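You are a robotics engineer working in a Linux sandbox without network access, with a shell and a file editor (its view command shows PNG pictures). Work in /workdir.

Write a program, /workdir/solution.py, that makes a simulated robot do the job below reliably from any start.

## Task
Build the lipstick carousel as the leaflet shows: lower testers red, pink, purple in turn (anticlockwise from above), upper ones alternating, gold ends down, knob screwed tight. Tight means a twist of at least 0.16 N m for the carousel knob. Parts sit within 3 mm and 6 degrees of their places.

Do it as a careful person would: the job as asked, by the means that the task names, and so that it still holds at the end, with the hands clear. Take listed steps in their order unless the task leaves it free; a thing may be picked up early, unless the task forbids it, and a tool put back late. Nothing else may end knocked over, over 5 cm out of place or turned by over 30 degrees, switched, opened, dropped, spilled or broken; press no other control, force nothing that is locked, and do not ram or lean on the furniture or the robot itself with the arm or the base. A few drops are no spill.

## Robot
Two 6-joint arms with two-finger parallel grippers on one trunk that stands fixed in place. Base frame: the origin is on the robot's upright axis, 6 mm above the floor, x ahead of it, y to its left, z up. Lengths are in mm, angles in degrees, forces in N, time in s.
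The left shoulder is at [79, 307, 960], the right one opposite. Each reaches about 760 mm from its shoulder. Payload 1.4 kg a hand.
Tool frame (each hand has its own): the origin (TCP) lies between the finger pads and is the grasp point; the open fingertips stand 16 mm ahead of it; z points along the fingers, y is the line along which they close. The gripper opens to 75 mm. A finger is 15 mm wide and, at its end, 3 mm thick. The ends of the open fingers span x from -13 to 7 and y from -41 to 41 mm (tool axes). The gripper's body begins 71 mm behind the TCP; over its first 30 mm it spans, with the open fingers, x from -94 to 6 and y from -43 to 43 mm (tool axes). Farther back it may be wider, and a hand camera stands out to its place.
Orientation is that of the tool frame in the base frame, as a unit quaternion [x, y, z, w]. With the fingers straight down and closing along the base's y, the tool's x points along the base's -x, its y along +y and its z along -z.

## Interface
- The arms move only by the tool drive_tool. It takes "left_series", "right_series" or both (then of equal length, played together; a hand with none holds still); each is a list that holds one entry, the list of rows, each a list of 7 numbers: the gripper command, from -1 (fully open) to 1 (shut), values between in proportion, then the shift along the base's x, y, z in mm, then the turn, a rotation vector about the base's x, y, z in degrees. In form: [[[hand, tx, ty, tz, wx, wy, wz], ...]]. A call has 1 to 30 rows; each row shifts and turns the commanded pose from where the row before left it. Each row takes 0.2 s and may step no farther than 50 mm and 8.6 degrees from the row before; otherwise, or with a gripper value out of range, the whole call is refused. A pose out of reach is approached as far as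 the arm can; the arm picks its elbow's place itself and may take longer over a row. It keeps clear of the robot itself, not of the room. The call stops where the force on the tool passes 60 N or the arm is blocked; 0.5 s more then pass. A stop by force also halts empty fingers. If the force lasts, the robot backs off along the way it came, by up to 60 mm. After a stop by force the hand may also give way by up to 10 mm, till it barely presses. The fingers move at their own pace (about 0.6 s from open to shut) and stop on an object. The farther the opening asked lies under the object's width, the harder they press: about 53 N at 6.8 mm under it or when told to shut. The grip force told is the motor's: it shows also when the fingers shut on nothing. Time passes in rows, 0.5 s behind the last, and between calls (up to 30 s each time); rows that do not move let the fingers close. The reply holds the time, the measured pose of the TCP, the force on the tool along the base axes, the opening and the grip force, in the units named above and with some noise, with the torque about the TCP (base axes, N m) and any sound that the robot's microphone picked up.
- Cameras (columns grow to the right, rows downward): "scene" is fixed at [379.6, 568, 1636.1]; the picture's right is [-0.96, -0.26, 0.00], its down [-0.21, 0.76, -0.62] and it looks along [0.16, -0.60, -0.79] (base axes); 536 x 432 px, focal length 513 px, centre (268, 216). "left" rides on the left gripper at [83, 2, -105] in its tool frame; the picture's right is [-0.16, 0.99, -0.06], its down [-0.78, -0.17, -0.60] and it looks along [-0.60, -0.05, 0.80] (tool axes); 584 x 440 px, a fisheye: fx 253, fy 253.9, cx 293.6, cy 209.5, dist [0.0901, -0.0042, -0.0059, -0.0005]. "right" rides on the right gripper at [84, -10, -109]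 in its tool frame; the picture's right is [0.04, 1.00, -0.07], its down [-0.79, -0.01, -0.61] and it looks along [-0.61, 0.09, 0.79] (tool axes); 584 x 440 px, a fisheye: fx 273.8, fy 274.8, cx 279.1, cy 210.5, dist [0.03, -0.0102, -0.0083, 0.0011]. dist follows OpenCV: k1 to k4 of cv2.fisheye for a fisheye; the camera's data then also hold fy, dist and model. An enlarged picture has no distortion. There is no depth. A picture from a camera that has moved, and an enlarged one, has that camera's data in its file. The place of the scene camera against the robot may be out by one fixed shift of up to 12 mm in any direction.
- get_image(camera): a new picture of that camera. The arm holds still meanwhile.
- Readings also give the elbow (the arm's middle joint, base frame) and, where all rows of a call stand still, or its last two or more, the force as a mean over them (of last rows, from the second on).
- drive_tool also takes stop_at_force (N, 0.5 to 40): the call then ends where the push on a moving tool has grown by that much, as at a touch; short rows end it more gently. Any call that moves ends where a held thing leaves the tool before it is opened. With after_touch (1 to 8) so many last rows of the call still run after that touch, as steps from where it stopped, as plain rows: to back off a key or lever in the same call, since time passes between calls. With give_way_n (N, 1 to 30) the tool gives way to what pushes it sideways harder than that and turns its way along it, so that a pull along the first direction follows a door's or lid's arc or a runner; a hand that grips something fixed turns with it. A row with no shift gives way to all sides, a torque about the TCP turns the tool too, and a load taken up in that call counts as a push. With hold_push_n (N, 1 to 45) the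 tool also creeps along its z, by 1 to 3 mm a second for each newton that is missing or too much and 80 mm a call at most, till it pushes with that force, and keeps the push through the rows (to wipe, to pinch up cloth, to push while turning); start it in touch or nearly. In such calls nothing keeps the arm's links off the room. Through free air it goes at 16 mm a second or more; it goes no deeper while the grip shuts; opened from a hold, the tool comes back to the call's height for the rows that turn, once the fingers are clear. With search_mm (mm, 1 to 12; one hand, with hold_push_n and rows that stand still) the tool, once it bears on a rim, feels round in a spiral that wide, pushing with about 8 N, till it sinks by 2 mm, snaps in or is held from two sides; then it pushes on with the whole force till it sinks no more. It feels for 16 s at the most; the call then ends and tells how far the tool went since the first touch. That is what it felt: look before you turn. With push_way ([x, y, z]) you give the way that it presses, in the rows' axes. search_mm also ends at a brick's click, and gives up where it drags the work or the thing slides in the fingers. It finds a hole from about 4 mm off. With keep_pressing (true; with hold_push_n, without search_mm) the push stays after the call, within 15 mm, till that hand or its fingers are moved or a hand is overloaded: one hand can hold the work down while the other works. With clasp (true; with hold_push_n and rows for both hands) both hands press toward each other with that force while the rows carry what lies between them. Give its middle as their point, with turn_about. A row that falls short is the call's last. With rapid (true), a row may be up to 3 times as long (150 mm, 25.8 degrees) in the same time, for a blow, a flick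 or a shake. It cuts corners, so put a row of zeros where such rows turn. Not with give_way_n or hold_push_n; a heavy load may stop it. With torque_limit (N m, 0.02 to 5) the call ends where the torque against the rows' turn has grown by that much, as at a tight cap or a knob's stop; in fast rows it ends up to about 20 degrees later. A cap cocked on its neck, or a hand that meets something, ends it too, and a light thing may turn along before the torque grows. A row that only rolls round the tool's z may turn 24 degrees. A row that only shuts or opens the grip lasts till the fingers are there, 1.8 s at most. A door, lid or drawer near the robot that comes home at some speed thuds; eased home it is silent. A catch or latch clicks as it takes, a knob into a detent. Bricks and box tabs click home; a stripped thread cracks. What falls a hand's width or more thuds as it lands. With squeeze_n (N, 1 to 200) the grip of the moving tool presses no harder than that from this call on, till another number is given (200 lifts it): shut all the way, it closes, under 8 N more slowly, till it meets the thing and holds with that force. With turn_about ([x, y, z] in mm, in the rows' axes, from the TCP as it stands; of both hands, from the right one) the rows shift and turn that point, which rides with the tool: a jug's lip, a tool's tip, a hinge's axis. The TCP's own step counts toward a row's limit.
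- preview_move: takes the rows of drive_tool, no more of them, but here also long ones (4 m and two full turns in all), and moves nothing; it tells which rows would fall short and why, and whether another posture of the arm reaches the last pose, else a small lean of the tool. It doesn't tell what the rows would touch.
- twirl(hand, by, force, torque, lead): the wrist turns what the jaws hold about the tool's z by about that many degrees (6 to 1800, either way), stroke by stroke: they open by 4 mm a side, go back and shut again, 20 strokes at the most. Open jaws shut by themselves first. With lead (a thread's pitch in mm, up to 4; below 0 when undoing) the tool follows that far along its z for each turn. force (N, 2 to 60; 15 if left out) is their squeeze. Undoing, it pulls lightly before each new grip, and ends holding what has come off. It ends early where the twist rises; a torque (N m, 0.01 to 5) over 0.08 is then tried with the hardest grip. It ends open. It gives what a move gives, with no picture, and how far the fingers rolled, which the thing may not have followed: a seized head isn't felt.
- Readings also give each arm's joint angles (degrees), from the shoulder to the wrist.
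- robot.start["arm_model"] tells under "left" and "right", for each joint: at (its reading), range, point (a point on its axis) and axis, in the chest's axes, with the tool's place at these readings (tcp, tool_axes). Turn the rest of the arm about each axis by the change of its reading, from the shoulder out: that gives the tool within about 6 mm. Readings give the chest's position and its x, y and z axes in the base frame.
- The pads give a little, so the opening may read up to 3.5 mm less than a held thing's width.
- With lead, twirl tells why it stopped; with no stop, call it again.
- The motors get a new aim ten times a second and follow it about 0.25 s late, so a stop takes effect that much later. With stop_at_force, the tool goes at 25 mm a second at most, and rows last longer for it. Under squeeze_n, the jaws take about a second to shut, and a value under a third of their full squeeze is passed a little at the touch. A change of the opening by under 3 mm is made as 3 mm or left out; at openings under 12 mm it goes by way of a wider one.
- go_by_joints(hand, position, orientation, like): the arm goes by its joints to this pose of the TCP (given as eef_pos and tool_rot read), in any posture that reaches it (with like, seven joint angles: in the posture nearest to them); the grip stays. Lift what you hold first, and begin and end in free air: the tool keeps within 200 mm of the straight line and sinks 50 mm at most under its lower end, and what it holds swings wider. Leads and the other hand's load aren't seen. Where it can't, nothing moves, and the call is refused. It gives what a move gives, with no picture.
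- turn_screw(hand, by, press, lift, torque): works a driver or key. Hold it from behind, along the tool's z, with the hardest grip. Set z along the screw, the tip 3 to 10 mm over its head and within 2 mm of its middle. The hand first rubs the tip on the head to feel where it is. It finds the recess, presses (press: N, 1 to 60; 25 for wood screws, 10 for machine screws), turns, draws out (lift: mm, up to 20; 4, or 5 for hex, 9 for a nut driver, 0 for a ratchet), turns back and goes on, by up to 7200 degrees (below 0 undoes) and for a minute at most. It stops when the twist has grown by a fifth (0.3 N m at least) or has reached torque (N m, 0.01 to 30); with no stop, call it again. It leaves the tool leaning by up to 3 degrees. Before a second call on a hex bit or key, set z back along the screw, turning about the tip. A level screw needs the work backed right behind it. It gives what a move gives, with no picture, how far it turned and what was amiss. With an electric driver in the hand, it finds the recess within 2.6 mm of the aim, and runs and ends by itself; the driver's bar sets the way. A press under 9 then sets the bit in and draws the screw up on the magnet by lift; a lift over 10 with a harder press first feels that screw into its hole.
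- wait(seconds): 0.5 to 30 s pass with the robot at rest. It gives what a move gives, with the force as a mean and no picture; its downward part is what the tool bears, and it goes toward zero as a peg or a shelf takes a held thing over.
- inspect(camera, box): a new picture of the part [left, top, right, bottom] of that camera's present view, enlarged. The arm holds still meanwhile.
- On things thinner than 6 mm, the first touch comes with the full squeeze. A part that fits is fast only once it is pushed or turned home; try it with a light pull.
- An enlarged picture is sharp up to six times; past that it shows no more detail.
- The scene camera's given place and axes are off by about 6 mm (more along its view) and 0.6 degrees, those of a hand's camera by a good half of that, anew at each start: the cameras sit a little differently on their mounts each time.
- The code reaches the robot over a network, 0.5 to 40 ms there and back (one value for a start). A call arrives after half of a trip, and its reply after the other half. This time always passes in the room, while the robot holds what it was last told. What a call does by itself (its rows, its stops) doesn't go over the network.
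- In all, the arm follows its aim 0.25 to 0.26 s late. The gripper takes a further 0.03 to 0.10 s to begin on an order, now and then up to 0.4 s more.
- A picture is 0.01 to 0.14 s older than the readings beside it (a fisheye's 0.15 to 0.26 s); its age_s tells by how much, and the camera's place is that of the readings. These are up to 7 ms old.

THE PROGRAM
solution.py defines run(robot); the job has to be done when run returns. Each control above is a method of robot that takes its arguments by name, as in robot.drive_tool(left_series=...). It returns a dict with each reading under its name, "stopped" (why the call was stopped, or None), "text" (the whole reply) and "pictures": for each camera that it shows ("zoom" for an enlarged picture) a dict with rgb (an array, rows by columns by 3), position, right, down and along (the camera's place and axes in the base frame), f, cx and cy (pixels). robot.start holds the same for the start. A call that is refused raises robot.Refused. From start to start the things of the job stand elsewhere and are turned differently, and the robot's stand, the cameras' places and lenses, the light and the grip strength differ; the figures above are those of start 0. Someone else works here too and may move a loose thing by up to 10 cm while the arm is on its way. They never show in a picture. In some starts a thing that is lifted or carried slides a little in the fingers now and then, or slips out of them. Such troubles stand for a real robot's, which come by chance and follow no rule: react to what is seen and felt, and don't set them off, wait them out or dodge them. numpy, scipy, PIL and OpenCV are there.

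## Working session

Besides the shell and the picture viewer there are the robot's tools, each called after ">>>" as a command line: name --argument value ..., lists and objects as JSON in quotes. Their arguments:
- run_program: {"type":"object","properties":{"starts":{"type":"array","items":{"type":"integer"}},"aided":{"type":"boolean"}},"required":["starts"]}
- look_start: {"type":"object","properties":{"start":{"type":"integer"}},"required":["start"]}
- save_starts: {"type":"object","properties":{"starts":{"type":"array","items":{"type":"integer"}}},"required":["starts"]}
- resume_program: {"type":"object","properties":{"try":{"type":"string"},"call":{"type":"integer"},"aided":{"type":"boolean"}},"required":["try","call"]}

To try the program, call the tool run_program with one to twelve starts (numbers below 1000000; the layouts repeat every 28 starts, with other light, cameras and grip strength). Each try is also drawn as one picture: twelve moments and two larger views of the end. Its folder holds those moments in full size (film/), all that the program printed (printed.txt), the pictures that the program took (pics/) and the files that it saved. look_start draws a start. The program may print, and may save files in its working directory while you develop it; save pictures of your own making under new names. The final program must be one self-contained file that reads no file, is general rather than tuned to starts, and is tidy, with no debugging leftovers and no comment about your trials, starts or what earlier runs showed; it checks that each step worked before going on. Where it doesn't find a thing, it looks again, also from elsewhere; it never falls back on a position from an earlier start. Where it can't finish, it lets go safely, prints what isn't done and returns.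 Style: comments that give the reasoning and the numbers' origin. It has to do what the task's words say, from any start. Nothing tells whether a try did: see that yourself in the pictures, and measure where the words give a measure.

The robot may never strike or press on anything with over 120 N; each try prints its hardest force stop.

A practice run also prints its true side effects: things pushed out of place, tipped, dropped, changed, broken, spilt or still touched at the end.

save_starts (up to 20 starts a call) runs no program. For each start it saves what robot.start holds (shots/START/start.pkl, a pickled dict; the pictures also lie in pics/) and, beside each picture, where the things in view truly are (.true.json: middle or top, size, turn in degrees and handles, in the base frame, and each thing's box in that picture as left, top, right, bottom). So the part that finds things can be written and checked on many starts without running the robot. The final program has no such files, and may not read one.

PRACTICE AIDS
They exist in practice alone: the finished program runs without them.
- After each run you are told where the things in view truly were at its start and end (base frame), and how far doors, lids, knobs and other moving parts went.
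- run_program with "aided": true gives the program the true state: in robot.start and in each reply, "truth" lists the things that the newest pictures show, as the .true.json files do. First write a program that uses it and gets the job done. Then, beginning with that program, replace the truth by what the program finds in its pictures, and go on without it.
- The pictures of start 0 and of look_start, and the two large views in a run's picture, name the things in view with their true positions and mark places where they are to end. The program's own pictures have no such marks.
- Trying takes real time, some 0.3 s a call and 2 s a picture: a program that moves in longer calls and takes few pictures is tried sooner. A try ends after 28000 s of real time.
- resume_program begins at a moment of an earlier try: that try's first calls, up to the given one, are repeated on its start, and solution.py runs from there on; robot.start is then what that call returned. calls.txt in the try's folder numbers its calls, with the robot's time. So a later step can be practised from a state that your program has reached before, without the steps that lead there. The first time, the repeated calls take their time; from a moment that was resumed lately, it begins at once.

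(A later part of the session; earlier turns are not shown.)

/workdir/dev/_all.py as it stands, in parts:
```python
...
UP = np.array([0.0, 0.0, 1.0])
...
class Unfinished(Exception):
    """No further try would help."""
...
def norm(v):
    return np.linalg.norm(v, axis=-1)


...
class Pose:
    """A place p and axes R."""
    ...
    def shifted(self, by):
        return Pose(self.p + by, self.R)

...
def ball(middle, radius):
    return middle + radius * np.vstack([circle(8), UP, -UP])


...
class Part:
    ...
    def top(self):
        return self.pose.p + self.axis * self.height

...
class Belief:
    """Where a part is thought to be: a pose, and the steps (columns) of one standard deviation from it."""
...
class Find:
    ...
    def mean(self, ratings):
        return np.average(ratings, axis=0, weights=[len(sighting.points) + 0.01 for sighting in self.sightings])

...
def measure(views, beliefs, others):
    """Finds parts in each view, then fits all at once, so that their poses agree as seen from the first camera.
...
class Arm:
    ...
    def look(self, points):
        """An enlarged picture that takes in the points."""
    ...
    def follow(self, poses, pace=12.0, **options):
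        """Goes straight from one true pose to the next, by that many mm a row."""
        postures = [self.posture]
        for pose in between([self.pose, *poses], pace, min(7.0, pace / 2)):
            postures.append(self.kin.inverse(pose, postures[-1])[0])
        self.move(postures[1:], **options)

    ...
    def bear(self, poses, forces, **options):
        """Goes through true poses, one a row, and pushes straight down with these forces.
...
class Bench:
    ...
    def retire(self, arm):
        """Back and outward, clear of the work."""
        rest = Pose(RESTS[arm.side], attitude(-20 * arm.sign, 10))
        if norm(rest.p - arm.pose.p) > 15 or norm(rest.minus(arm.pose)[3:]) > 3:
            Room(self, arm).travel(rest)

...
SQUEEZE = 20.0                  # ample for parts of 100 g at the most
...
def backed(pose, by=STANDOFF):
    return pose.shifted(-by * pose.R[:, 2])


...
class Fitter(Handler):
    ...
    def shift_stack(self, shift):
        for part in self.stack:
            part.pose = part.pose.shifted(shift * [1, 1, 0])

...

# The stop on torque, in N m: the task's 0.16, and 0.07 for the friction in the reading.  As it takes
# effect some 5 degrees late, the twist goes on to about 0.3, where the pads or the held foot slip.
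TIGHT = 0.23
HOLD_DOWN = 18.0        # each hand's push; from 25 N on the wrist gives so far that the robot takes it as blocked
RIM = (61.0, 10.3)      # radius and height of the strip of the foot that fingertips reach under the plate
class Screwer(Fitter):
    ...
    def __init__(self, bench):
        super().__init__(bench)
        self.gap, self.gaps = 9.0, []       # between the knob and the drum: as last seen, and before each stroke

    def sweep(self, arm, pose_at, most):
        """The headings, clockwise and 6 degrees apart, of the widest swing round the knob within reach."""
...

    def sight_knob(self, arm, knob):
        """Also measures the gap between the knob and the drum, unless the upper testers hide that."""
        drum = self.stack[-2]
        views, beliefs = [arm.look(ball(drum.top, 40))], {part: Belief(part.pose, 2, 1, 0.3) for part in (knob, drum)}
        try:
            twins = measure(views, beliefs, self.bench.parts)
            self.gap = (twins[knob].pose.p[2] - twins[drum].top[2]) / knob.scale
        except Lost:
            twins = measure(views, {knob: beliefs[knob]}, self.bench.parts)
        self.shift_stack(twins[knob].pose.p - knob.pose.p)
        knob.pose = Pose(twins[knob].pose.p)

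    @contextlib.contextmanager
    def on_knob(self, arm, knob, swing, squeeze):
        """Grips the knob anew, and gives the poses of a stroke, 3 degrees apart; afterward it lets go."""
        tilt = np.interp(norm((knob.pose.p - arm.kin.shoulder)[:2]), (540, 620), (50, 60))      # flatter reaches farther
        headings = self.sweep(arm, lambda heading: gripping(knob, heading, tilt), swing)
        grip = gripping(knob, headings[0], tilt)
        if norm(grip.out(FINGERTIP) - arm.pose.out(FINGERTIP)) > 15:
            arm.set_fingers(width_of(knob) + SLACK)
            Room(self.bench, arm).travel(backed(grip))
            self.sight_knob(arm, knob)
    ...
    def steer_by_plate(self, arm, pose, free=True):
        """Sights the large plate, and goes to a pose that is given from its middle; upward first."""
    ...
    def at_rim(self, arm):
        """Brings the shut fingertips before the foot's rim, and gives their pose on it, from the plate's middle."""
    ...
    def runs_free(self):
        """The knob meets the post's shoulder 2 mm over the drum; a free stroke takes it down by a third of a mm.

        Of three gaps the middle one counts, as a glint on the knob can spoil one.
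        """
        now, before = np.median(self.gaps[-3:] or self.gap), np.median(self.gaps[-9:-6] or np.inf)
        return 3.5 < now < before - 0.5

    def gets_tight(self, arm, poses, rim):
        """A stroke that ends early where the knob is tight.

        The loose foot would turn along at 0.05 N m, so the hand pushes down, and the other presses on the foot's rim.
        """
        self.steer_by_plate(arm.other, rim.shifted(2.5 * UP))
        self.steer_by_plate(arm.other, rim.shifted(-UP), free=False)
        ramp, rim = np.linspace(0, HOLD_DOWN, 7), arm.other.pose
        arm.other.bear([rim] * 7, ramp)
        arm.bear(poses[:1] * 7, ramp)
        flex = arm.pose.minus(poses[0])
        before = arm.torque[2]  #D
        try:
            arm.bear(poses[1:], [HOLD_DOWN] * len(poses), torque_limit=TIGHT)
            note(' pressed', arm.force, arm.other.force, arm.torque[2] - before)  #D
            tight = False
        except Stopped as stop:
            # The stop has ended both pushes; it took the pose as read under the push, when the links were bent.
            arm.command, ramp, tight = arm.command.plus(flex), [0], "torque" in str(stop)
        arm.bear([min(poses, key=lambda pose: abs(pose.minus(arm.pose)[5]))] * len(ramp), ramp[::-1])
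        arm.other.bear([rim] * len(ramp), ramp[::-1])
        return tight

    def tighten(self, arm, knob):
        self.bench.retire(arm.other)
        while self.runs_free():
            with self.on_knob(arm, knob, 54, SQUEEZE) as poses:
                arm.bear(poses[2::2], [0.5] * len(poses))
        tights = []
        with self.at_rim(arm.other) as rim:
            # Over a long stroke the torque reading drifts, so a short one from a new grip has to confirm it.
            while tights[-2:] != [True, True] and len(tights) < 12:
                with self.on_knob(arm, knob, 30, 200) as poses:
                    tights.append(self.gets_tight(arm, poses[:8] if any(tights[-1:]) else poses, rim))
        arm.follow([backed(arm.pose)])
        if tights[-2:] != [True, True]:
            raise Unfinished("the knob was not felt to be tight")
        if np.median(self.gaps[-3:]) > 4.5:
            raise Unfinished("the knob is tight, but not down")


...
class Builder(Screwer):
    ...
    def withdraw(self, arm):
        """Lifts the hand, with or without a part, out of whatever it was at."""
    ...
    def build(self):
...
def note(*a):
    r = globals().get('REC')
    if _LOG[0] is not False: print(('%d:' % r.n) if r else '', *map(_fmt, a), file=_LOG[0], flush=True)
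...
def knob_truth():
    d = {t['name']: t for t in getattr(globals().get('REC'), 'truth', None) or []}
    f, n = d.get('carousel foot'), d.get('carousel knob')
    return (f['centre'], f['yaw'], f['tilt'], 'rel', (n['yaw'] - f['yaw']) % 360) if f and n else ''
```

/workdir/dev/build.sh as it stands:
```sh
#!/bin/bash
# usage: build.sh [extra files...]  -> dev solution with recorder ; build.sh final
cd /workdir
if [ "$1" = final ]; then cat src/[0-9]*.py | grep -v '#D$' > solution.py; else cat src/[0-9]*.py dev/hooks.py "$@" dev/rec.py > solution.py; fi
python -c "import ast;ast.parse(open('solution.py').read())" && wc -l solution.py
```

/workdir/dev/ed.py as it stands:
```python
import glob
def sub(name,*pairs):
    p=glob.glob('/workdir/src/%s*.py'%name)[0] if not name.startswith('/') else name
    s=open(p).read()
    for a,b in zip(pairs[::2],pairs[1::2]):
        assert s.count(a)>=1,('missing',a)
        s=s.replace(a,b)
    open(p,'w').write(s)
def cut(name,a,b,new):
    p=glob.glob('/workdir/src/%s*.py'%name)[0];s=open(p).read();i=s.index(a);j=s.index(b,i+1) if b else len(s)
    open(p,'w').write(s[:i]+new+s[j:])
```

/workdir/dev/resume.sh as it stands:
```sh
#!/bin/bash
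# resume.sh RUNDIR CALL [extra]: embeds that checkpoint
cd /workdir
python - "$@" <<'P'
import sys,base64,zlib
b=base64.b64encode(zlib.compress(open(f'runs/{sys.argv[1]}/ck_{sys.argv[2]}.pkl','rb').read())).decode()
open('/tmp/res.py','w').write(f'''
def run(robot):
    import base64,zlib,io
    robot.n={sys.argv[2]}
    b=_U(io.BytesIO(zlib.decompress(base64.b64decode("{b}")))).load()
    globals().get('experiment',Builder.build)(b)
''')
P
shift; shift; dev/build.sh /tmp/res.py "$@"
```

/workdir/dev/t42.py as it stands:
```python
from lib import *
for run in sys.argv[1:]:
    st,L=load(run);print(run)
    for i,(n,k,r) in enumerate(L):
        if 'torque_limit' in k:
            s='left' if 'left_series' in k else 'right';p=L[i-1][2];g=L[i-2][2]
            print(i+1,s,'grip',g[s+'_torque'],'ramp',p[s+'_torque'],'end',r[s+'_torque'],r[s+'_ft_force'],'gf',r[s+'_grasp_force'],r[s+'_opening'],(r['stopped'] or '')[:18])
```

```bash
cd /workdir; cd dev; python t42.py 028_start97 028_start98 028_start103 028_start106 028_start108 028_start109 028_start110 028_start111 2>&1 | sed -E 's/\[[^,]*, [^,]*, ([^]]*)\] ramp \[[^,]*, [^,]*, ([^]]*)\] end \[[^,]*, [^,]*, ([^]]*)\]/\1 ramp \2 end \3/' | cut -c1-130 | head -90
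```

```text
028_start97
796 right grip -0.04 ramp 0.04 end 0.08 [-2.5, -0.3, 20.1] gf 50.8 26.7 
803 right grip 0.02 ramp 0.03 end 0.04 [-3.7, -0.5, 20.7] gf 50.9 26.9 
810 right grip 0.01 ramp 0.01 end 0.04 [-2.0, -0.4, 18.4] gf 50.9 27.1 
819 right grip 0.02 ramp 0.02 end 0.08 [-2.1, 0.2, 19.4] gf 51.5 26.7 
826 right grip 0.01 ramp 0.04 end -0.12 [0.2, -1.0, -0.5] gf 51.1 27.1 stopped in row 11 
835 right grip -0.04 ramp -0.08 end -0.25 [-2.0, -1.7, 0.7] gf 51.4 26.7 stopped in row 3 (
028_start98
663 right grip -0.09 ramp -0.04 end 0.05 [-1.0, 0.1, 19.1] gf 58.0 27.0 
670 right grip -0.01 ramp -0.02 end -0.05 [1.5, 1.5, -0.3] gf 58.1 27.2 stopped in row 21 
679 right grip 0.0 ramp -0.08 end -0.06 [0.4, -0.1, 0.2] gf 58.0 27.2 stopped in row 3 (
028_start103
978 right grip -0.09 ramp -0.08 end -0.14 [-1.4, 0.2, 0.8] gf 50.1 26.9 stopped in row 3 (
985 right grip 0.0 ramp -0.14 end -0.1 [-1.6, 0.9, -0.1] gf 50.1 26.6 stopped in row 3 (
028_start106
783 right grip -0.05 ramp 0.02 end 0.12 [-0.3, -1.2, 19.5] gf 52.2 27.0 
790 right grip -0.01 ramp -0.03 end -0.14 [-1.2, 0.7, 0.1] gf 52.1 27.0 stopped in row 5 (
799 right grip 0.03 ramp -0.11 end -0.14 [-6.4, -4.2, 2.4] gf 51.6 27.0 stopped in row 3 (
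028_start108
771 right grip -0.02 ramp -0.06 end 0.06 [-1.3, -1.5, 18.2] gf 59.9 29.5 
778 right grip 0.02 ramp -0.01 end 0.04 [-0.3, -1.0, 20.5] gf 60.2 29.3 
785 right grip 0.02 ramp -0.04 end 0.06 [0.4, -1.1, 19.9] gf 60.2 29.7 
792 right grip 0.0 ramp -0.02 end -0.17 [-0.3, 1.0, 1.4] gf 60.4 29.5 stopped in row 8 (
801 right grip -0.02 ramp 0.01 end -0.12 [-1.3, 0.4, 0.3] gf 60.1 29.5 stopped in row 3 (
028_start109
668 right grip -0.01 ramp -0.01 end 0.02 [0.1, -0.3, 18.7] gf 49.9 28.0 
675 right grip 0.02 ramp -0.03 end 0.05 [0.4, 0.1, 19.9] gf 50.7 28.0 
682 right grip -0.02 ramp 0.01 end -0.02 [0.3, 0.0, 2.2] gf 49.9 27.8 stopped in row 7 (
691 right grip 0.02 ramp 0.11 end -0.07 [2.2, 1.2, 0.8] gf 50.1 28.0 stopped in row 7 (
028_start110
761 right grip -0.03 ramp -0.02 end 0.04 [-1.8, -0.5, 19.6] gf 53.1 27.4 
768 right grip -0.02 ramp 0.04 end 0.03 [-0.7, -1.1, 18.5] gf 52.7 26.9 
775 right grip 0.0 ramp -0.1 end 0.06 [1.6, 1.6, 18.7] gf 53.1 27.6 
782 right grip -0.08 ramp -0.05 end 0.11 [0.5, -0.5, 21.9] gf 53.0 27.1 
028_start111
788 right grip -0.06 ramp 0.01 end 0.04 [0.3, -0.5, 18.9] gf 50.0 26.5 
795 right grip 0.0 ramp -0.02 end 0.05 [-0.7, 0.1, 18.5] gf 50.1 26.2 
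802 right grip -0.02 ramp 0.01 end 0.05 [-1.3, -0.7, 19.5] gf 49.8 26.5 
809 right grip -0.03 ramp -0.04 end 0.19 [0.3, 0.1, 20.0] gf 49.2 26.5 
820 right grip 0.01 ramp -0.01 end 0.17 [0.0, -1.2, 22.7] gf 49.8 26.4 
841 right grip 0.03 ramp 0.04 end 0.13 [-0.4, -0.9, 19.9] gf 50.1 26.7 
850 right grip -0.01 ramp -0.01 end 0.16 [0.0, 0.0, 19.1] gf 50.0 26.4 
914 left grip 0.0 ramp -0.01 end 0.15 [0.5, 0.3, 20.3] gf 50.2 26.2 
923 left grip -0.05 ramp -0.11 end 0.0 [-1.4, 1.4, 0.1] gf 50.6 26.4 stopped in row 3 (
932 left grip 0.05 ramp -0.04 end 0.24 [-1.1, 0.7, 22.0] gf 49.7 26.2 
995 left grip 0.04 ramp -0.03 end 0.17 [0.1, -0.3, 19.3] gf 50.2 26.7 
1006 left grip 0.01 ramp -0.03 end 0.13 [-0.4, 0.6, 22.6] gf 50.7 26.2 
1069 left grip -0.03 ramp -0.03 end 0.17 [0.4, 0.3, 18.8] gf 50.0 26.4 
1078 left grip -0.03 ramp -0.07 end 0.14 [-0.2, -0.2, 23.3] gf 50.0 26.4 
1097 left grip 0.06 ramp 0.0 end 0.16 [0.1, -0.4, 20.3] gf 50.1 26.2 
1114 left grip 0.0 ramp -0.01 end 0.17 [0.6, -0.4, 22.7] gf 49.7 26.7 
```

```bash
cd /workdir && cat > /tmp/e.py <<'P'
import sys; sys.path.insert(0,'dev')
from ed import *
cut('85','    def sight_knob(','    @contextlib.contextmanager\n    def on_knob','''    def sight_knob(self, arm, knob):
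        """Also measures the gap between the knob and the drum."""
        drum = self.stack[-2]
        views, beliefs = [arm.look(ball(drum.top, 40))], {part: Belief(part.pose, 2, 1, 0.3) for part in (knob, drum)}
        try:
            twins = measure(views, beliefs, self.bench.parts)
        except Lost:        # the upper testers may have turned in front of the drum
            twins = measure(views, {knob: beliefs[knob]}, self.bench.parts)
        self.shift_stack(twins[knob].pose.p - knob.pose.p)
        for part, twin in twins.items():
            part.pose = Pose(twin.pose.p)
        self.gap = (knob.pose.p[2] - drum.top[2]) / knob.scale

''')
cut('85','    def gets_tight(',None,'''    def gets_tight(self, arm, poses, rim):
        """Makes a stroke step by step, feeling the twist after each, and ends it where the knob is tight.

        The loose foot would turn along at 0.05 N m, so the hand pushes down, and the other presses on the foot's rim.
        """
        self.steer_by_plate(arm.other, rim.shifted(2.5 * UP))
        self.steer_by_plate(arm.other, rim.shifted(-UP), free=False)
        ramp, rim, twists = np.linspace(0, HOLD_DOWN, 7), arm.other.pose, [0.0, 0.0]
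        arm.other.bear([rim] * 7, ramp)
        arm.bear(poses[:1] * 7, ramp)
        for pose in poses[1:]:
            arm.bear([pose], [HOLD_DOWN])
            twists.append(arm.torque[2] + np.cross(arm.pose.p - self.foot.top, arm.force)[2] / 1000)
            tight = np.mean(twists[-3:]) > TIGHT        # a single reading is off by up to 0.05
            self.stiff_steps += np.mean(twists[-3:]) > 0.6 * TIGHT
            if tight or self.stiff_steps > STIFF_STEPS:
                break
        note(' TWISTS', np.array(twists[2:]), arm.force, arm.other.force)  #D
        arm.bear([pose] * 7, ramp[::-1])
        arm.other.bear([rim] * 7, ramp[::-1])
        return tight

    def tighten(self, arm, knob):
        self.bench.retire(arm.other)
        while self.runs_free():
            with self.on_knob(arm, knob, 54, SQUEEZE) as poses:
                arm.bear(poses[2::2], [0.5] * len(poses))
        tights = []
        with self.at_rim(arm.other) as rim:
            # A poor grip can twist the fingers too, so a second one has to confirm it.
            while tights[-2:] != [True, True] and len(tights) < 14 and self.stiff_steps <= STIFF_STEPS:
                with self.on_knob(arm, knob, 30, 200) as poses:
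                    tights.append(self.gets_tight(arm, poses, rim))
        arm.follow([backed(arm.pose)])
        if tights[-2:] != [True, True]:
            raise Unfinished("the knob was not felt to be tight")
        if np.median(self.gaps[-3:]) > 4.5:
            raise Unfinished("the knob is tight, but not down")


''')
cut('85','# The stop on torque','HOLD_DOWN =','''TIGHT = 0.23            # N m: the task's 0.16, and the 0.07 that friction may show on a free knob
STIFF_STEPS = 24        # the knob seats within 7 steps of 3 degrees; what stays stiff far longer is the foot, slipping
''')
sub('85','''and before each stroke
''','''and before each stroke
        self.stiff_steps = 0
''')
P
python /tmp/e.py
cat > dev/x_tight.py <<'P'

def experiment(b):
    b.gaps=[];b.gap=9;b.stiff_steps=0
    for arm in b.bench.arms:
        if arm.held: print('held',arm.held)
    try: b.build()
    except (Trouble,Unfinished) as r: print('NOT',r)
    arm=min(b.bench.arms,key=lambda a:norm(a.pose.p-b.foot.top))
    arm.look(ball(b.stack[-1].middle,20));note('X end',knob_truth())
    for arm in b.bench.arms:
        b.withdraw(arm);b.bench.retire(arm)
P
for s in 110 111 103 97; do echo $s; grep -E "CHECKPOINT|put knob|STROKE| pull" runs/028_start$s/log.txt | grep -A22 -B1 "put knob" | head -24 | cut -c1-90 | tr '\n' ';'; echo; done
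```

```text
110
611: CHECKPOINT 753.20;620: put knob (33.42 0 0);634:  pull 1.37 [-0.20 0.50 -2.10];636: CHECKPOINT 789.30;641: STROKE 9.81 0.00 False [-1.60 -1.10 -0.30] [0.12 -0.04 0.02] ;646: STROKE 9.48 0.00 False [1.80 2.50 0.80] [0.03 0.05 0.05] ;653: STROKE 9.14 0.00 False [0.20 0.20 -0.30] [-0.03 0.00 0.06] ;660: STROKE 8.82 0.00 False [1.40 1.80 1.60] [-0.03 0.08 0.04] ;667: STROKE 8.47 0.00 False [-1.20 -1.10 -1.10] [0.10 -0.04 0.00] ;672: STROKE 7.99 0.00 False [-4.20 -3.40 -0.50] [0.15 -0.04 0.04] ;677: STROKE 7.79 0.00 False [0.70 2.30 1.80] [0.03 0.06 0.06] ;682: STROKE 7.47 0.00 False [0.70 1.10 0.90] [0.09 -0.02 0.02] ;687: STROKE 7.15 0.00 False [1.70 3.40 2.20] [0.06 0.04 -0.07] ;692: STROKE 6.82 0.00 False [-1.00 -1.10 -1.30] [0.00 -0.04 0.03] ;697: STROKE 6.47 0.00 False [-4.00 -4.30 0.10] [0.06 -0.07 0.02] ;702: STROKE 6.14 0.00 False [-3.50 -4.60 -0.70] [0.17 -0.09 0.06] ;707: STROKE 5.79 0.00 False [2.00 1.90 1.30] [0.21 0.06 0.08] ;712: STROKE 5.47 0.00 False [1.60 2.50 1.10] [0.10 0.02 -0.05] ;717: STROKE 5.04 0.00 False [-1.40 -1.00 0.20] [0.08 0.00 0.00] ;722: STROKE 4.78 0.00 False [0.50 1.90 0.90] [0.04 0.00 0.01] ;727: STROKE 4.48 0.00 False [-3.30 -1.50 -0.20] [0.09 -0.07 0.00] ;736: STROKE 4.13 0.00 False [0.50 1.60 0.20] [-0.01 -0.04 0.05] ;741: STROKE 3.80 0.00 False [-0.20 0.50 -0.20] [-0.05 0.04 0.04] ;748: STROKE 3.49 0.00 False [-3.00 -3.80 0.30] [0.18 -0.12 0.05] ;
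111
639: CHECKPOINT 734.00;650: put knob (29.49 0 0);667:  pull 1.82 [1.50 1.20 -3.30];669: CHECKPOINT 769.40;676: STROKE 9.10 0.00 False [-1.60 -1.50 -0.50] [0.09 0.00 -0.01] ;681: STROKE 8.78 0.00 False [-1.20 -2.00 0.20] [0.05 0.02 0.00] ;686: STROKE 8.28 0.00 False [0.30 1.40 1.20] [0.01 0.06 0.04] ;691: STROKE 8.08 0.00 False [-0.80 -1.90 0.00] [0.01 -0.04 0.02] ;696: STROKE 7.76 0.00 False [-3.00 -2.40 0.50] [0.08 -0.07 0.05] ;701: STROKE 7.36 0.00 False [-3.00 -2.70 0.80] [0.05 0.01 0.06] ;706: STROKE 7.08 0.00 False [-1.20 -0.70 0.80] [0.09 0.00 0.04] ;711: STROKE 6.71 0.00 False [-2.20 -1.40 -0.60] [0.05 -0.07 0.01] ;720: STROKE 6.38 0.00 False [-3.40 -2.90 -0.30] [0.01 -0.04 0.00] ;727: STROKE 6.04 0.00 False [0.20 -0.70 0.00] [-0.06 0.04 0.03] ;734: STROKE 5.66 0.00 False [-1.50 -1.50 -0.20] [0.01 -0.05 -0.01] ;739: STROKE 5.33 0.00 False [-1.30 -0.60 1.40] [0.14 -0.02 0.02] ;746: STROKE 4.96 0.00 False [-0.90 -1.80 0.80] [-0.04 0.00 0.02] ;751: STROKE 4.69 0.00 False [-2.30 -2.40 0.80] [0.12 0.05 0.03] ;760: STROKE 4.32 0.00 False [-0.80 -1.90 0.60] [0.09 -0.04 0.02] ;765: STROKE 4.01 0.00 False [-0.70 -1.10 -1.10] [0.03 -0.01 0.01] ;770: STROKE 3.65 0.00 False [-0.70 0.10 0.20] [0.15 -0.05 0.03] ;775: STROKE 3.20 0.00 False [-2.80 -2.40 -1.10] [0.02 0.01 0.02] ;782: STROKE 2.99 0.00 False [-1.90 -1.90 -0.10] [0.14 -0.07 0.03] ;789: STROKE 2.66 20.00 False [-0.40 -1.90 -2.90] [0.10 -0.11 -0.05] ;
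103
698: CHECKPOINT 802.40;705: put knob (33.93 0 0);794:  pull 2.03 [-0.70 -1.90 -5.80];796: CHECKPOINT 884.00;803: STROKE 10.63 0.00 False [1.30 -1.40 0.60] [0.00 0.01 0.03] ;810: STROKE 10.17 0.00 False [-0.10 -0.10 0.60] [0.14 -0.01 0.02] ;819: STROKE 9.96 0.00 False [1.50 -0.10 0.20] [-0.19 0.09 0.05] ;824: STROKE 9.58 0.00 False [-0.30 -3.80 1.10] [-0.13 0.13 0.05] ;831: STROKE 9.27 0.00 False [0.30 -1.20 -0.20] [-0.19 0.14 0.04] ;836: STROKE 8.89 0.00 False [2.00 1.40 -0.30] [0.10 0.01 -0.01] ;841: STROKE 8.51 0.00 False [-0.70 -1.40 0.10] [0.04 -0.01 0.02] ;846: STROKE 8.28 0.00 False [3.70 3.00 -1.10] [0.04 0.03 0.00] ;853: STROKE 7.80 0.00 False [0.80 -0.70 -0.10] [-0.06 0.02 0.05] ;858: STROKE 7.47 0.00 False [1.50 -1.30 0.20] [-0.07 0.00 -0.03] ;865: STROKE 7.15 0.00 False [0.70 -1.20 0.60] [-0.04 0.04 0.01] ;874: STROKE 6.88 0.00 False [2.20 -1.10 -0.70] [-0.27 0.04 0.01] ;885: STROKE 6.48 0.00 False [-3.80 -4.00 0.30] [0.06 -0.02 0.05] ;890: STROKE 6.24 0.00 False [1.90 1.60 0.80] [-0.20 0.14 0.03] ;897: STROKE 5.86 0.00 False [-0.80 -2.80 0.00] [-0.04 0.01 0.04] ;908: STROKE 5.47 0.00 False [2.50 1.80 2.40] [0.01 0.12 0.00] ;913: STROKE 5.25 0.00 False [0.60 -0.30 0.00] [0.00 0.12 0.04] ;918: STROKE 4.90 0.00 False [0.20 -2.40 0.20] [0.06 -0.05 0.05] ;923: STROKE 4.59 0.00 False [-0.20 -1.70 0.10] [-0.01 0.03 0.04] ;930: STROKE 4.19 0.00 False [3.20 1.90 0.70] [-0.08 0.06 0.05] ;
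97
644: CHECKPOINT 802.10;653: put knob (29.36 0 0);670:  pull 3.80 [-0.40 0.90 -1.60];672: CHECKPOINT 837.50;679: STROKE 9.70 0.00 False [-3.80 -1.70 1.70] [0.09 0.04 0.06] ;686: STROKE 9.28 0.00 False [-4.30 -2.20 0.60] [0.11 -0.07 0.04] ;693: STROKE 8.91 0.00 False [-5.90 -3.00 1.20] [0.17 -0.07 0.05] ;700: STROKE 7.96 0.00 False [-4.30 -2.10 2.40] [0.05 0.06 0.01] ;707: STROKE 8.16 0.00 False [-4.10 -1.50 2.00] [0.15 -0.08 0.03] ;714: STROKE 7.86 0.00 False [-4.00 -2.60 1.20] [0.22 -0.05 0.02] ;719: STROKE 7.38 0.00 False [-2.50 -1.80 0.60] [0.09 0.01 0.04] ;726: STROKE 7.08 0.00 False [-3.20 -2.00 1.50] [0.11 -0.01 0.03] ;731: STROKE 6.75 0.00 False [-3.10 -0.70 1.10] [0.14 -0.05 -0.01] ;740: STROKE 6.33 0.00 False [-1.60 0.40 1.10] [0.11 -0.03 -0.04] ;747: STROKE 5.91 0.00 False [-3.90 -1.80 2.30] [0.11 0.13 0.04] ;752: STROKE 5.55 0.00 False [-4.70 -3.70 -0.10] [0.19 -0.04 0.05] ;759: STROKE 5.16 0.00 False [-3.00 -2.20 1.10] [0.09 0.04 0.01] ;764: STROKE 4.80 0.00 False [-3.90 -1.80 0.30] [0.24 -0.14 0.01] ;771: STROKE 4.47 0.00 False [-6.50 -4.40 -0.80] [0.37 -0.13 0.03] ;778: STROKE 3.73 0.00 False [-3.80 -1.80 0.20] [-0.02 0.01 0.02] ;785: STROKE 3.31 0.00 False [-5.10 -3.40 0.20] [0.07 0.03 0.04] ;790: STROKE 2.94 0.00 False [-1.60 -0.50 1.40] [0.00 0.06 0.01] ;797: STROKE 2.91 20.00 False [-3.60 -1.10 2.20] [-0.28 0.06 -0.03] ;804: STROKE 2.75 20.00 False [-1.20 1.50 1.80] [-0.04 0.14 0.00] ;
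```

```bash
cd /workdir && dev/resume.sh 028_start111 669 dev/x_tight.py
```

```text
2636 solution.py
```

>>> resume_program --try "028_start111" --call 669 --aided true

```text
start 111: the program ran to its end; ended at 1167 s after 262 calls; force stops 0; side effects: none; picture: runs/034_start111/film.png
truly, at the start (base frame, mm): carousel foot middle [555.0, -19.0, 832.0], turned -91.0 degrees; thrust ring middle [676.0, -6.0, 735.0], turned -76.0 degrees; thrust ring middle [654.0, 320.0, 735.0], turned -110.0 degrees; large carousel plate middle [643.0, 217.0, 748.0], turned -75.0 degrees; spacer tube middle [461.0, 275.0, 754.0], turned -120.0 degrees; small carousel plate middle [450.0, 196.0, 748.0], turned -105.0 degrees; sign drum middle [633.0, -133.0, 752.0], turned -134.0 degrees; red lipstick tester middle [456.0, -227.0, 767.0], turned -151.0 degrees; pink lipstick tester middle [505.0, -196.0, 767.0], turned 151.0 degrees; purple lipstick tester middle [477.0, -112.0, 767.0], turned 79.0 degrees; red lipstick tester middle [519.0, -120.0, 767.0], turned 142.0 degrees; pink lipstick tester middle [470.0, -150.0, 767.0], turned 3.0 degrees; purple lipstick tester middle [491.0, -273.0, 767.0], turned 82.0 degrees; orange lipstick tester middle [512.0, -158.0, 767.0], turned -107.0 degrees; brown lipstick tester middle [463.0, -189.0, 767.0], turned -51.0 degrees; orange lipstick tester middle [449.0, -265.0, 767.0], turned -47.0 degrees
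truly, at the end (base frame, mm): carousel foot middle [568.0, -18.0, 832.0], turned -98.0 degrees; thrust ring middle [567.0, -19.0, 752.0], turned 30.0 degrees; large carousel plate middle [567.0, -18.0, 773.0], turned -6.0 degrees; spacer tube middle [567.0, -18.0, 813.0], turned 30.0 degrees; small carousel plate middle [568.0, -18.0, 861.0], turned 99.0 degrees; sign drum middle [567.0, -18.0, 899.0], turned -127.0 degrees; red lipstick tester middle [586.0, -62.0, 792.0], turned -58.0 degrees; pink lipstick tester middle [615.0, -24.0, 792.0], turned -56.0 degrees; purple lipstick tester middle [596.0, 20.0, 792.0], turned -66.0 degrees; red lipstick tester middle [548.0, 26.0, 792.0], turned 50.0 degrees; pink lipstick tester middle [519.0, -13.0, 792.0], turned 28.0 degrees; purple lipstick tester middle [539.0, -57.0, 792.0], turned 173.0 degrees; orange lipstick tester middle [536.0, 5.0, 880.0], turned -98.0 degrees; brown lipstick tester middle [591.0, 13.0, 880.0], turned -180.0 degrees; orange lipstick tester middle [599.0, -42.0, 880.0], turned 123.0 degrees; brown lipstick tester middle [544.0, -50.0, 880.0], turned 163.0 degrees
real 1348 cpu 21 MB 154
```

```bash
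cd /workdir; cat runs/034_start111/printed.txt; grep -E "TWISTS|STROKE|TROUBLE| X |pin miss|STOP" runs/034_start111/log.txt | tail -38 | cut -c1-220
```

```text
real 1348 cpu 21 MB 154
690: STROKE 8.09 20.00 
697: STROKE 7.77 20.00 
702: STROKE 7.41 20.00 
707: STROKE 7.09 20.00 
712: STROKE 6.74 20.00 
717: STROKE 6.37 20.00 
722: STROKE 6.04 20.00 
733: STROKE 5.70 20.00 
740: STROKE 5.33 20.00 
745: STROKE 5.01 20.00 
750: STROKE 4.66 20.00 
759: STROKE 4.38 20.00 
766: STROKE 3.95 20.00 
771: STROKE 3.67 20.00 
776: STROKE 3.33 20.00 
781: STROKE 3.00 20.00 
786:  pin miss [20.07 -16.72 -13.81]
790: STROKE 2.68 200 
791:  pin miss [10.51 -8.69 -3.47]
793:  pin miss [0.73 0.36 -4.61]
816:  TWISTS [-0.02 0.04 -0.01 0.01 0.01 0.01 0.03 0.02 -0.03 0.04 0.03 0.02 0.01 0.05 0.03 0.02 0.06 0.04 0.02 0.10] [0.70 -1.50 17.70] [0.10 -0.90 16.60]
822: STROKE 2.20 200 
823:  pin miss [-0.29 0.82 0.59]
825:  pin miss [-0.58 0.29 -4.52]
848:  TWISTS [0.04 0.03 0.02 0.07 0.02 -0.02 0.03 0.02 0.05 0.02 0.03 0.07 0.07 0.07 0.05 0.02 -0.01 0.04 0.03 0.06] [-1.30 -1.00 18.40] [1.60 -1.50 17.00]
854: STROKE 1.97 200 
855:  pin miss [-0.66 0.58 -0.48]
857:  pin miss [0.63 -0.75 -2.82]
880:  TWISTS [0.10 0.06 0.05 0.03 0.09 0.06 0.03 0.01 0.01 0.02 0.01 0.04 0.05 0.02 0.03 0.04 0.03 -0.00 0.05 0.06] [-0.80 -0.30 17.80] [0.90 -0.30 18.60]
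886: STROKE 1.84 200 
887:  pin miss [-2.08 0.49 -0.05]
889:  pin miss [1.19 0.33 -1.92]
907:  TWISTS [0.04 0.07 0.02 0.02 0.12 0.07 0.06 0.05 0.10 0.16 0.11 0.13 0.21 0.28 0.26] [-1.40 -1.40 18.10] [0.10 0.80 18.60]
913: STROKE 1.73 200 
914:  pin miss [-3.44 -0.43 0.37]
916:  pin miss [-1.09 -1.62 -3.35]
922:  TWISTS [0.43 0.17 0.23] [0.30 -1.60 18.60] [-0.60 0.10 17.20]
928: X end 
```

```bash
cd /workdir && cat > /tmp/e.py <<'P'
import sys; sys.path.insert(0,'dev')
from ed import *
sub('85','def gets_tight(self, arm, poses, rim):','def gets_tight(self, arm, poses, rim, limit):',
'tight = np.mean(twists[-3:]) > TIGHT ','tight = np.mean(twists[-3:]) > limit ',
'self.gets_tight(arm, poses, rim))','self.gets_tight(arm, poses, rim, 0.8 * TIGHT if any(tights[-1:]) else TIGHT))',
'so a second one has to confirm it.','so a second one has to feel nearly as much.')
P
python /tmp/e.py; for s in 103 106 109; do echo == $s; grep -v -E "find |meas |check" runs/028_start$s/log.txt | grep -B11 -A3 "TROUBLE.*sticks" | cut -c1-170; done
```

```text
== 103
143:   move left 21 <[546.1  36.6 988.4] h-28.5 t59.7> miss [0.01 -0.24 -0.70 0.47 -0.05 0.16] F [-1.00 0.60 -1.10] op 24.60
145:  enter [2.42 1.00 -9.29] lean 0.34
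146:   move left 2 <[549.2  38.2 979.8] h-28.3 t59.6> miss [0.20 -0.18 -0.19 0.11 0.10 -0.05] F [-1.30 0.00 -0.50] op 24.60
148:  enter [-0.15 -1.30 -1.05] lean 0.18
149:   move left 3 <[548.7  37.5 972.8] h-28.6 t58.9> miss [-0.02 0.04 -0.14 0.19 -0.08 -0.00] F [-0.60 0.00 -1.00] op 24.60
151:  enter [1.07 -1.09 6.14] lean 1.03
152:   move left 2 <[550.   36.5 968.1] h-28.7 t58.8> miss [-0.00 -0.21 -0.10 0.44 -0.22 -0.00] F [-0.20 -0.80 -1.00] op 24.60
154:  enter [-0.35 -1.00 10.88] lean 1.15
155:   move left 3 <[550.1  36.2 965.2] h-28.7 t58.6> miss [-0.05 0.49 -0.05 0.27 -0.21 0.00] F [-0.90 0.40 -0.10] op 24.60
156:   move left 3 <[550.2  35.8 964.8] h-28.8 t58.5> miss [0.00 0.72 0.07 0.12 -0.12 0.00] F [-3.50 1.10 1.50] op 24.60
157:   move left 4 <[550.4  35.7 964.5] h-28.8 t58.3> miss [0.00 1.04 0.28 -0.16 -0.12 0.00] F [-3.60 2.70 2.60] op 24.60
157: TROUBLE the large plate sticks on the post
157: CHECKPOINT 254.30
158: stack 0.89 0.89 [-0.61 1.31 -0.03 0.01 0.05 0.00]
159:   move left 5 <[550.9  35.7 990.8] h-29.0 t58.3> miss [0.13 -0.26 -0.37 0.59 0.19 0.08] F [-0.30 -0.40 -1.10] op 24.60
== 106
55:   move left 22 <[589.8 -27.3 963.8] h-31.6 t50.4> miss [0.13 -0.35 0.63 -0.61 0.20 -0.19] F [-1.00 2.00 -0.40] op 30.70
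57:  enter [-0.80 0.13 -12.38] lean 0.57
58:   move left 2 <[589.4 -26.  953.4] h-31.6 t50.4> miss [0.05 -0.46 0.79 -0.83 -0.06 -0.01] F [1.80 -0.80 -0.20] op 30.70
60:  enter [0.15 -0.72 -1.90] lean 0.38
61:   move left 3 <[589.  -25.8 946.7] h-31.6 t50.0> miss [-0.06 0.36 -0.76 0.63 -0.21 -0.00] F [0.20 -0.70 -0.90] op 30.70
63:  enter [0.67 -1.29 4.39] lean 0.83
64:   move left 2 <[589.6 -25.8 941.9] h-31.6 t49.8> miss [-0.10 0.16 -0.34 0.40 -0.50 -0.00] F [-0.40 -1.10 -0.20] op 30.70
66:  enter [0.32 -1.33 8.87] lean 1.09
67:   move left 4 <[590.1 -26.7 936.7] h-31.7 t49.7> miss [-0.04 0.59 -0.44 0.64 -0.23 0.00] F [-1.60 1.70 0.60] op 30.70
68:   move left 3 <[590.1 -26.7 936.7] h-31.7 t49.8> miss [-0.00 0.73 -0.06 0.21 -0.24 0.00] F [-2.00 0.60 1.60] op 30.70
69:   move left 4 <[590.3 -26.8 936.3] h-31.7 t49.8> miss [0.00 1.03 0.04 0.10 -0.24 0.00] F [-2.70 2.20 4.00] op 30.70
69: TROUBLE the ring sticks on the post
69: CHECKPOINT 116.10
70: stack 0.84 0.84 [1.47 -1.05 0.25 0.01 0.09 0.00]
71:   move left 5 <[591.1 -27.7 961.8] h-31.8 t49.6> miss [0.07 -0.48 0.15 0.21 0.10 -0.01] F [-1.40 0.70 -0.70] op 30.70
== 109
289:   move left 3 <[ 527.3  -70.2 1009.2] h-38.3 t57.1> miss [-0.00 0.03 0.64 -0.93 -0.30 0.07] F [-0.90 -0.30 0.20] op 20.00
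291:  enter [0.87 -0.30 -6.83] lean 0.13
292:   move left 2 <[ 529.2  -71.3 1005.5] h-38.2 t56.9> miss [-0.10 -0.23 0.41 -0.12 -0.19 0.00] F [0.40 -0.10 -1.00] op 20.00
294:  enter [-0.90 -0.38 -3.16] lean 0.44
295:   move left 3 <[529.9 -72.  999.3] h-38.3 t56.5> miss [-0.01 -0.07 -0.02 0.53 -0.00 -0.00] F [-0.20 -0.30 0.40] op 20.00
297:  enter [-1.65 -0.49 3.50] lean 0.84
298:   move left 3 <[528.7 -72.1 992.6] h-38.5 t55.4> miss [-0.01 -0.17 0.13 -0.06 0.17 -0.00] F [-1.10 1.00 0.30] op 20.00
300:  enter [-0.13 1.29 10.30] lean 2.19
301:   move left 3 <[529.9 -72.1 988.8] h-38.4 t55.3> miss [0.02 0.46 -0.22 0.58 0.16 0.10] F [-0.90 1.30 1.70] op 20.00
302:   move left 3 <[529.7 -72.6 988.3] h-38.3 t55.2> miss [-0.23 0.50 0.29 0.03 -0.09 -0.10] F [-4.00 2.70 0.50] op 20.00
303:   move left 4 <[529.8 -73.1 989. ] h-38.3 t55.0> miss [0.21 0.79 0.64 -0.29 0.34 0.00] F [0.70 0.50 2.50] op 20.00
303: TROUBLE the spacer sticks on the post
303: CHECKPOINT 382.90
304: stack 0.82 0.82 [-0.11 -1.27 0.32 0.28 -0.26 0.24]
305:   move left 5 <[ 532.5  -73.7 1017.9] h-38.5 t55.3> miss [0.18 -0.39 0.32 0.41 0.25 0.17] F [-1.00 0.90 -0.50] op 20.00
```

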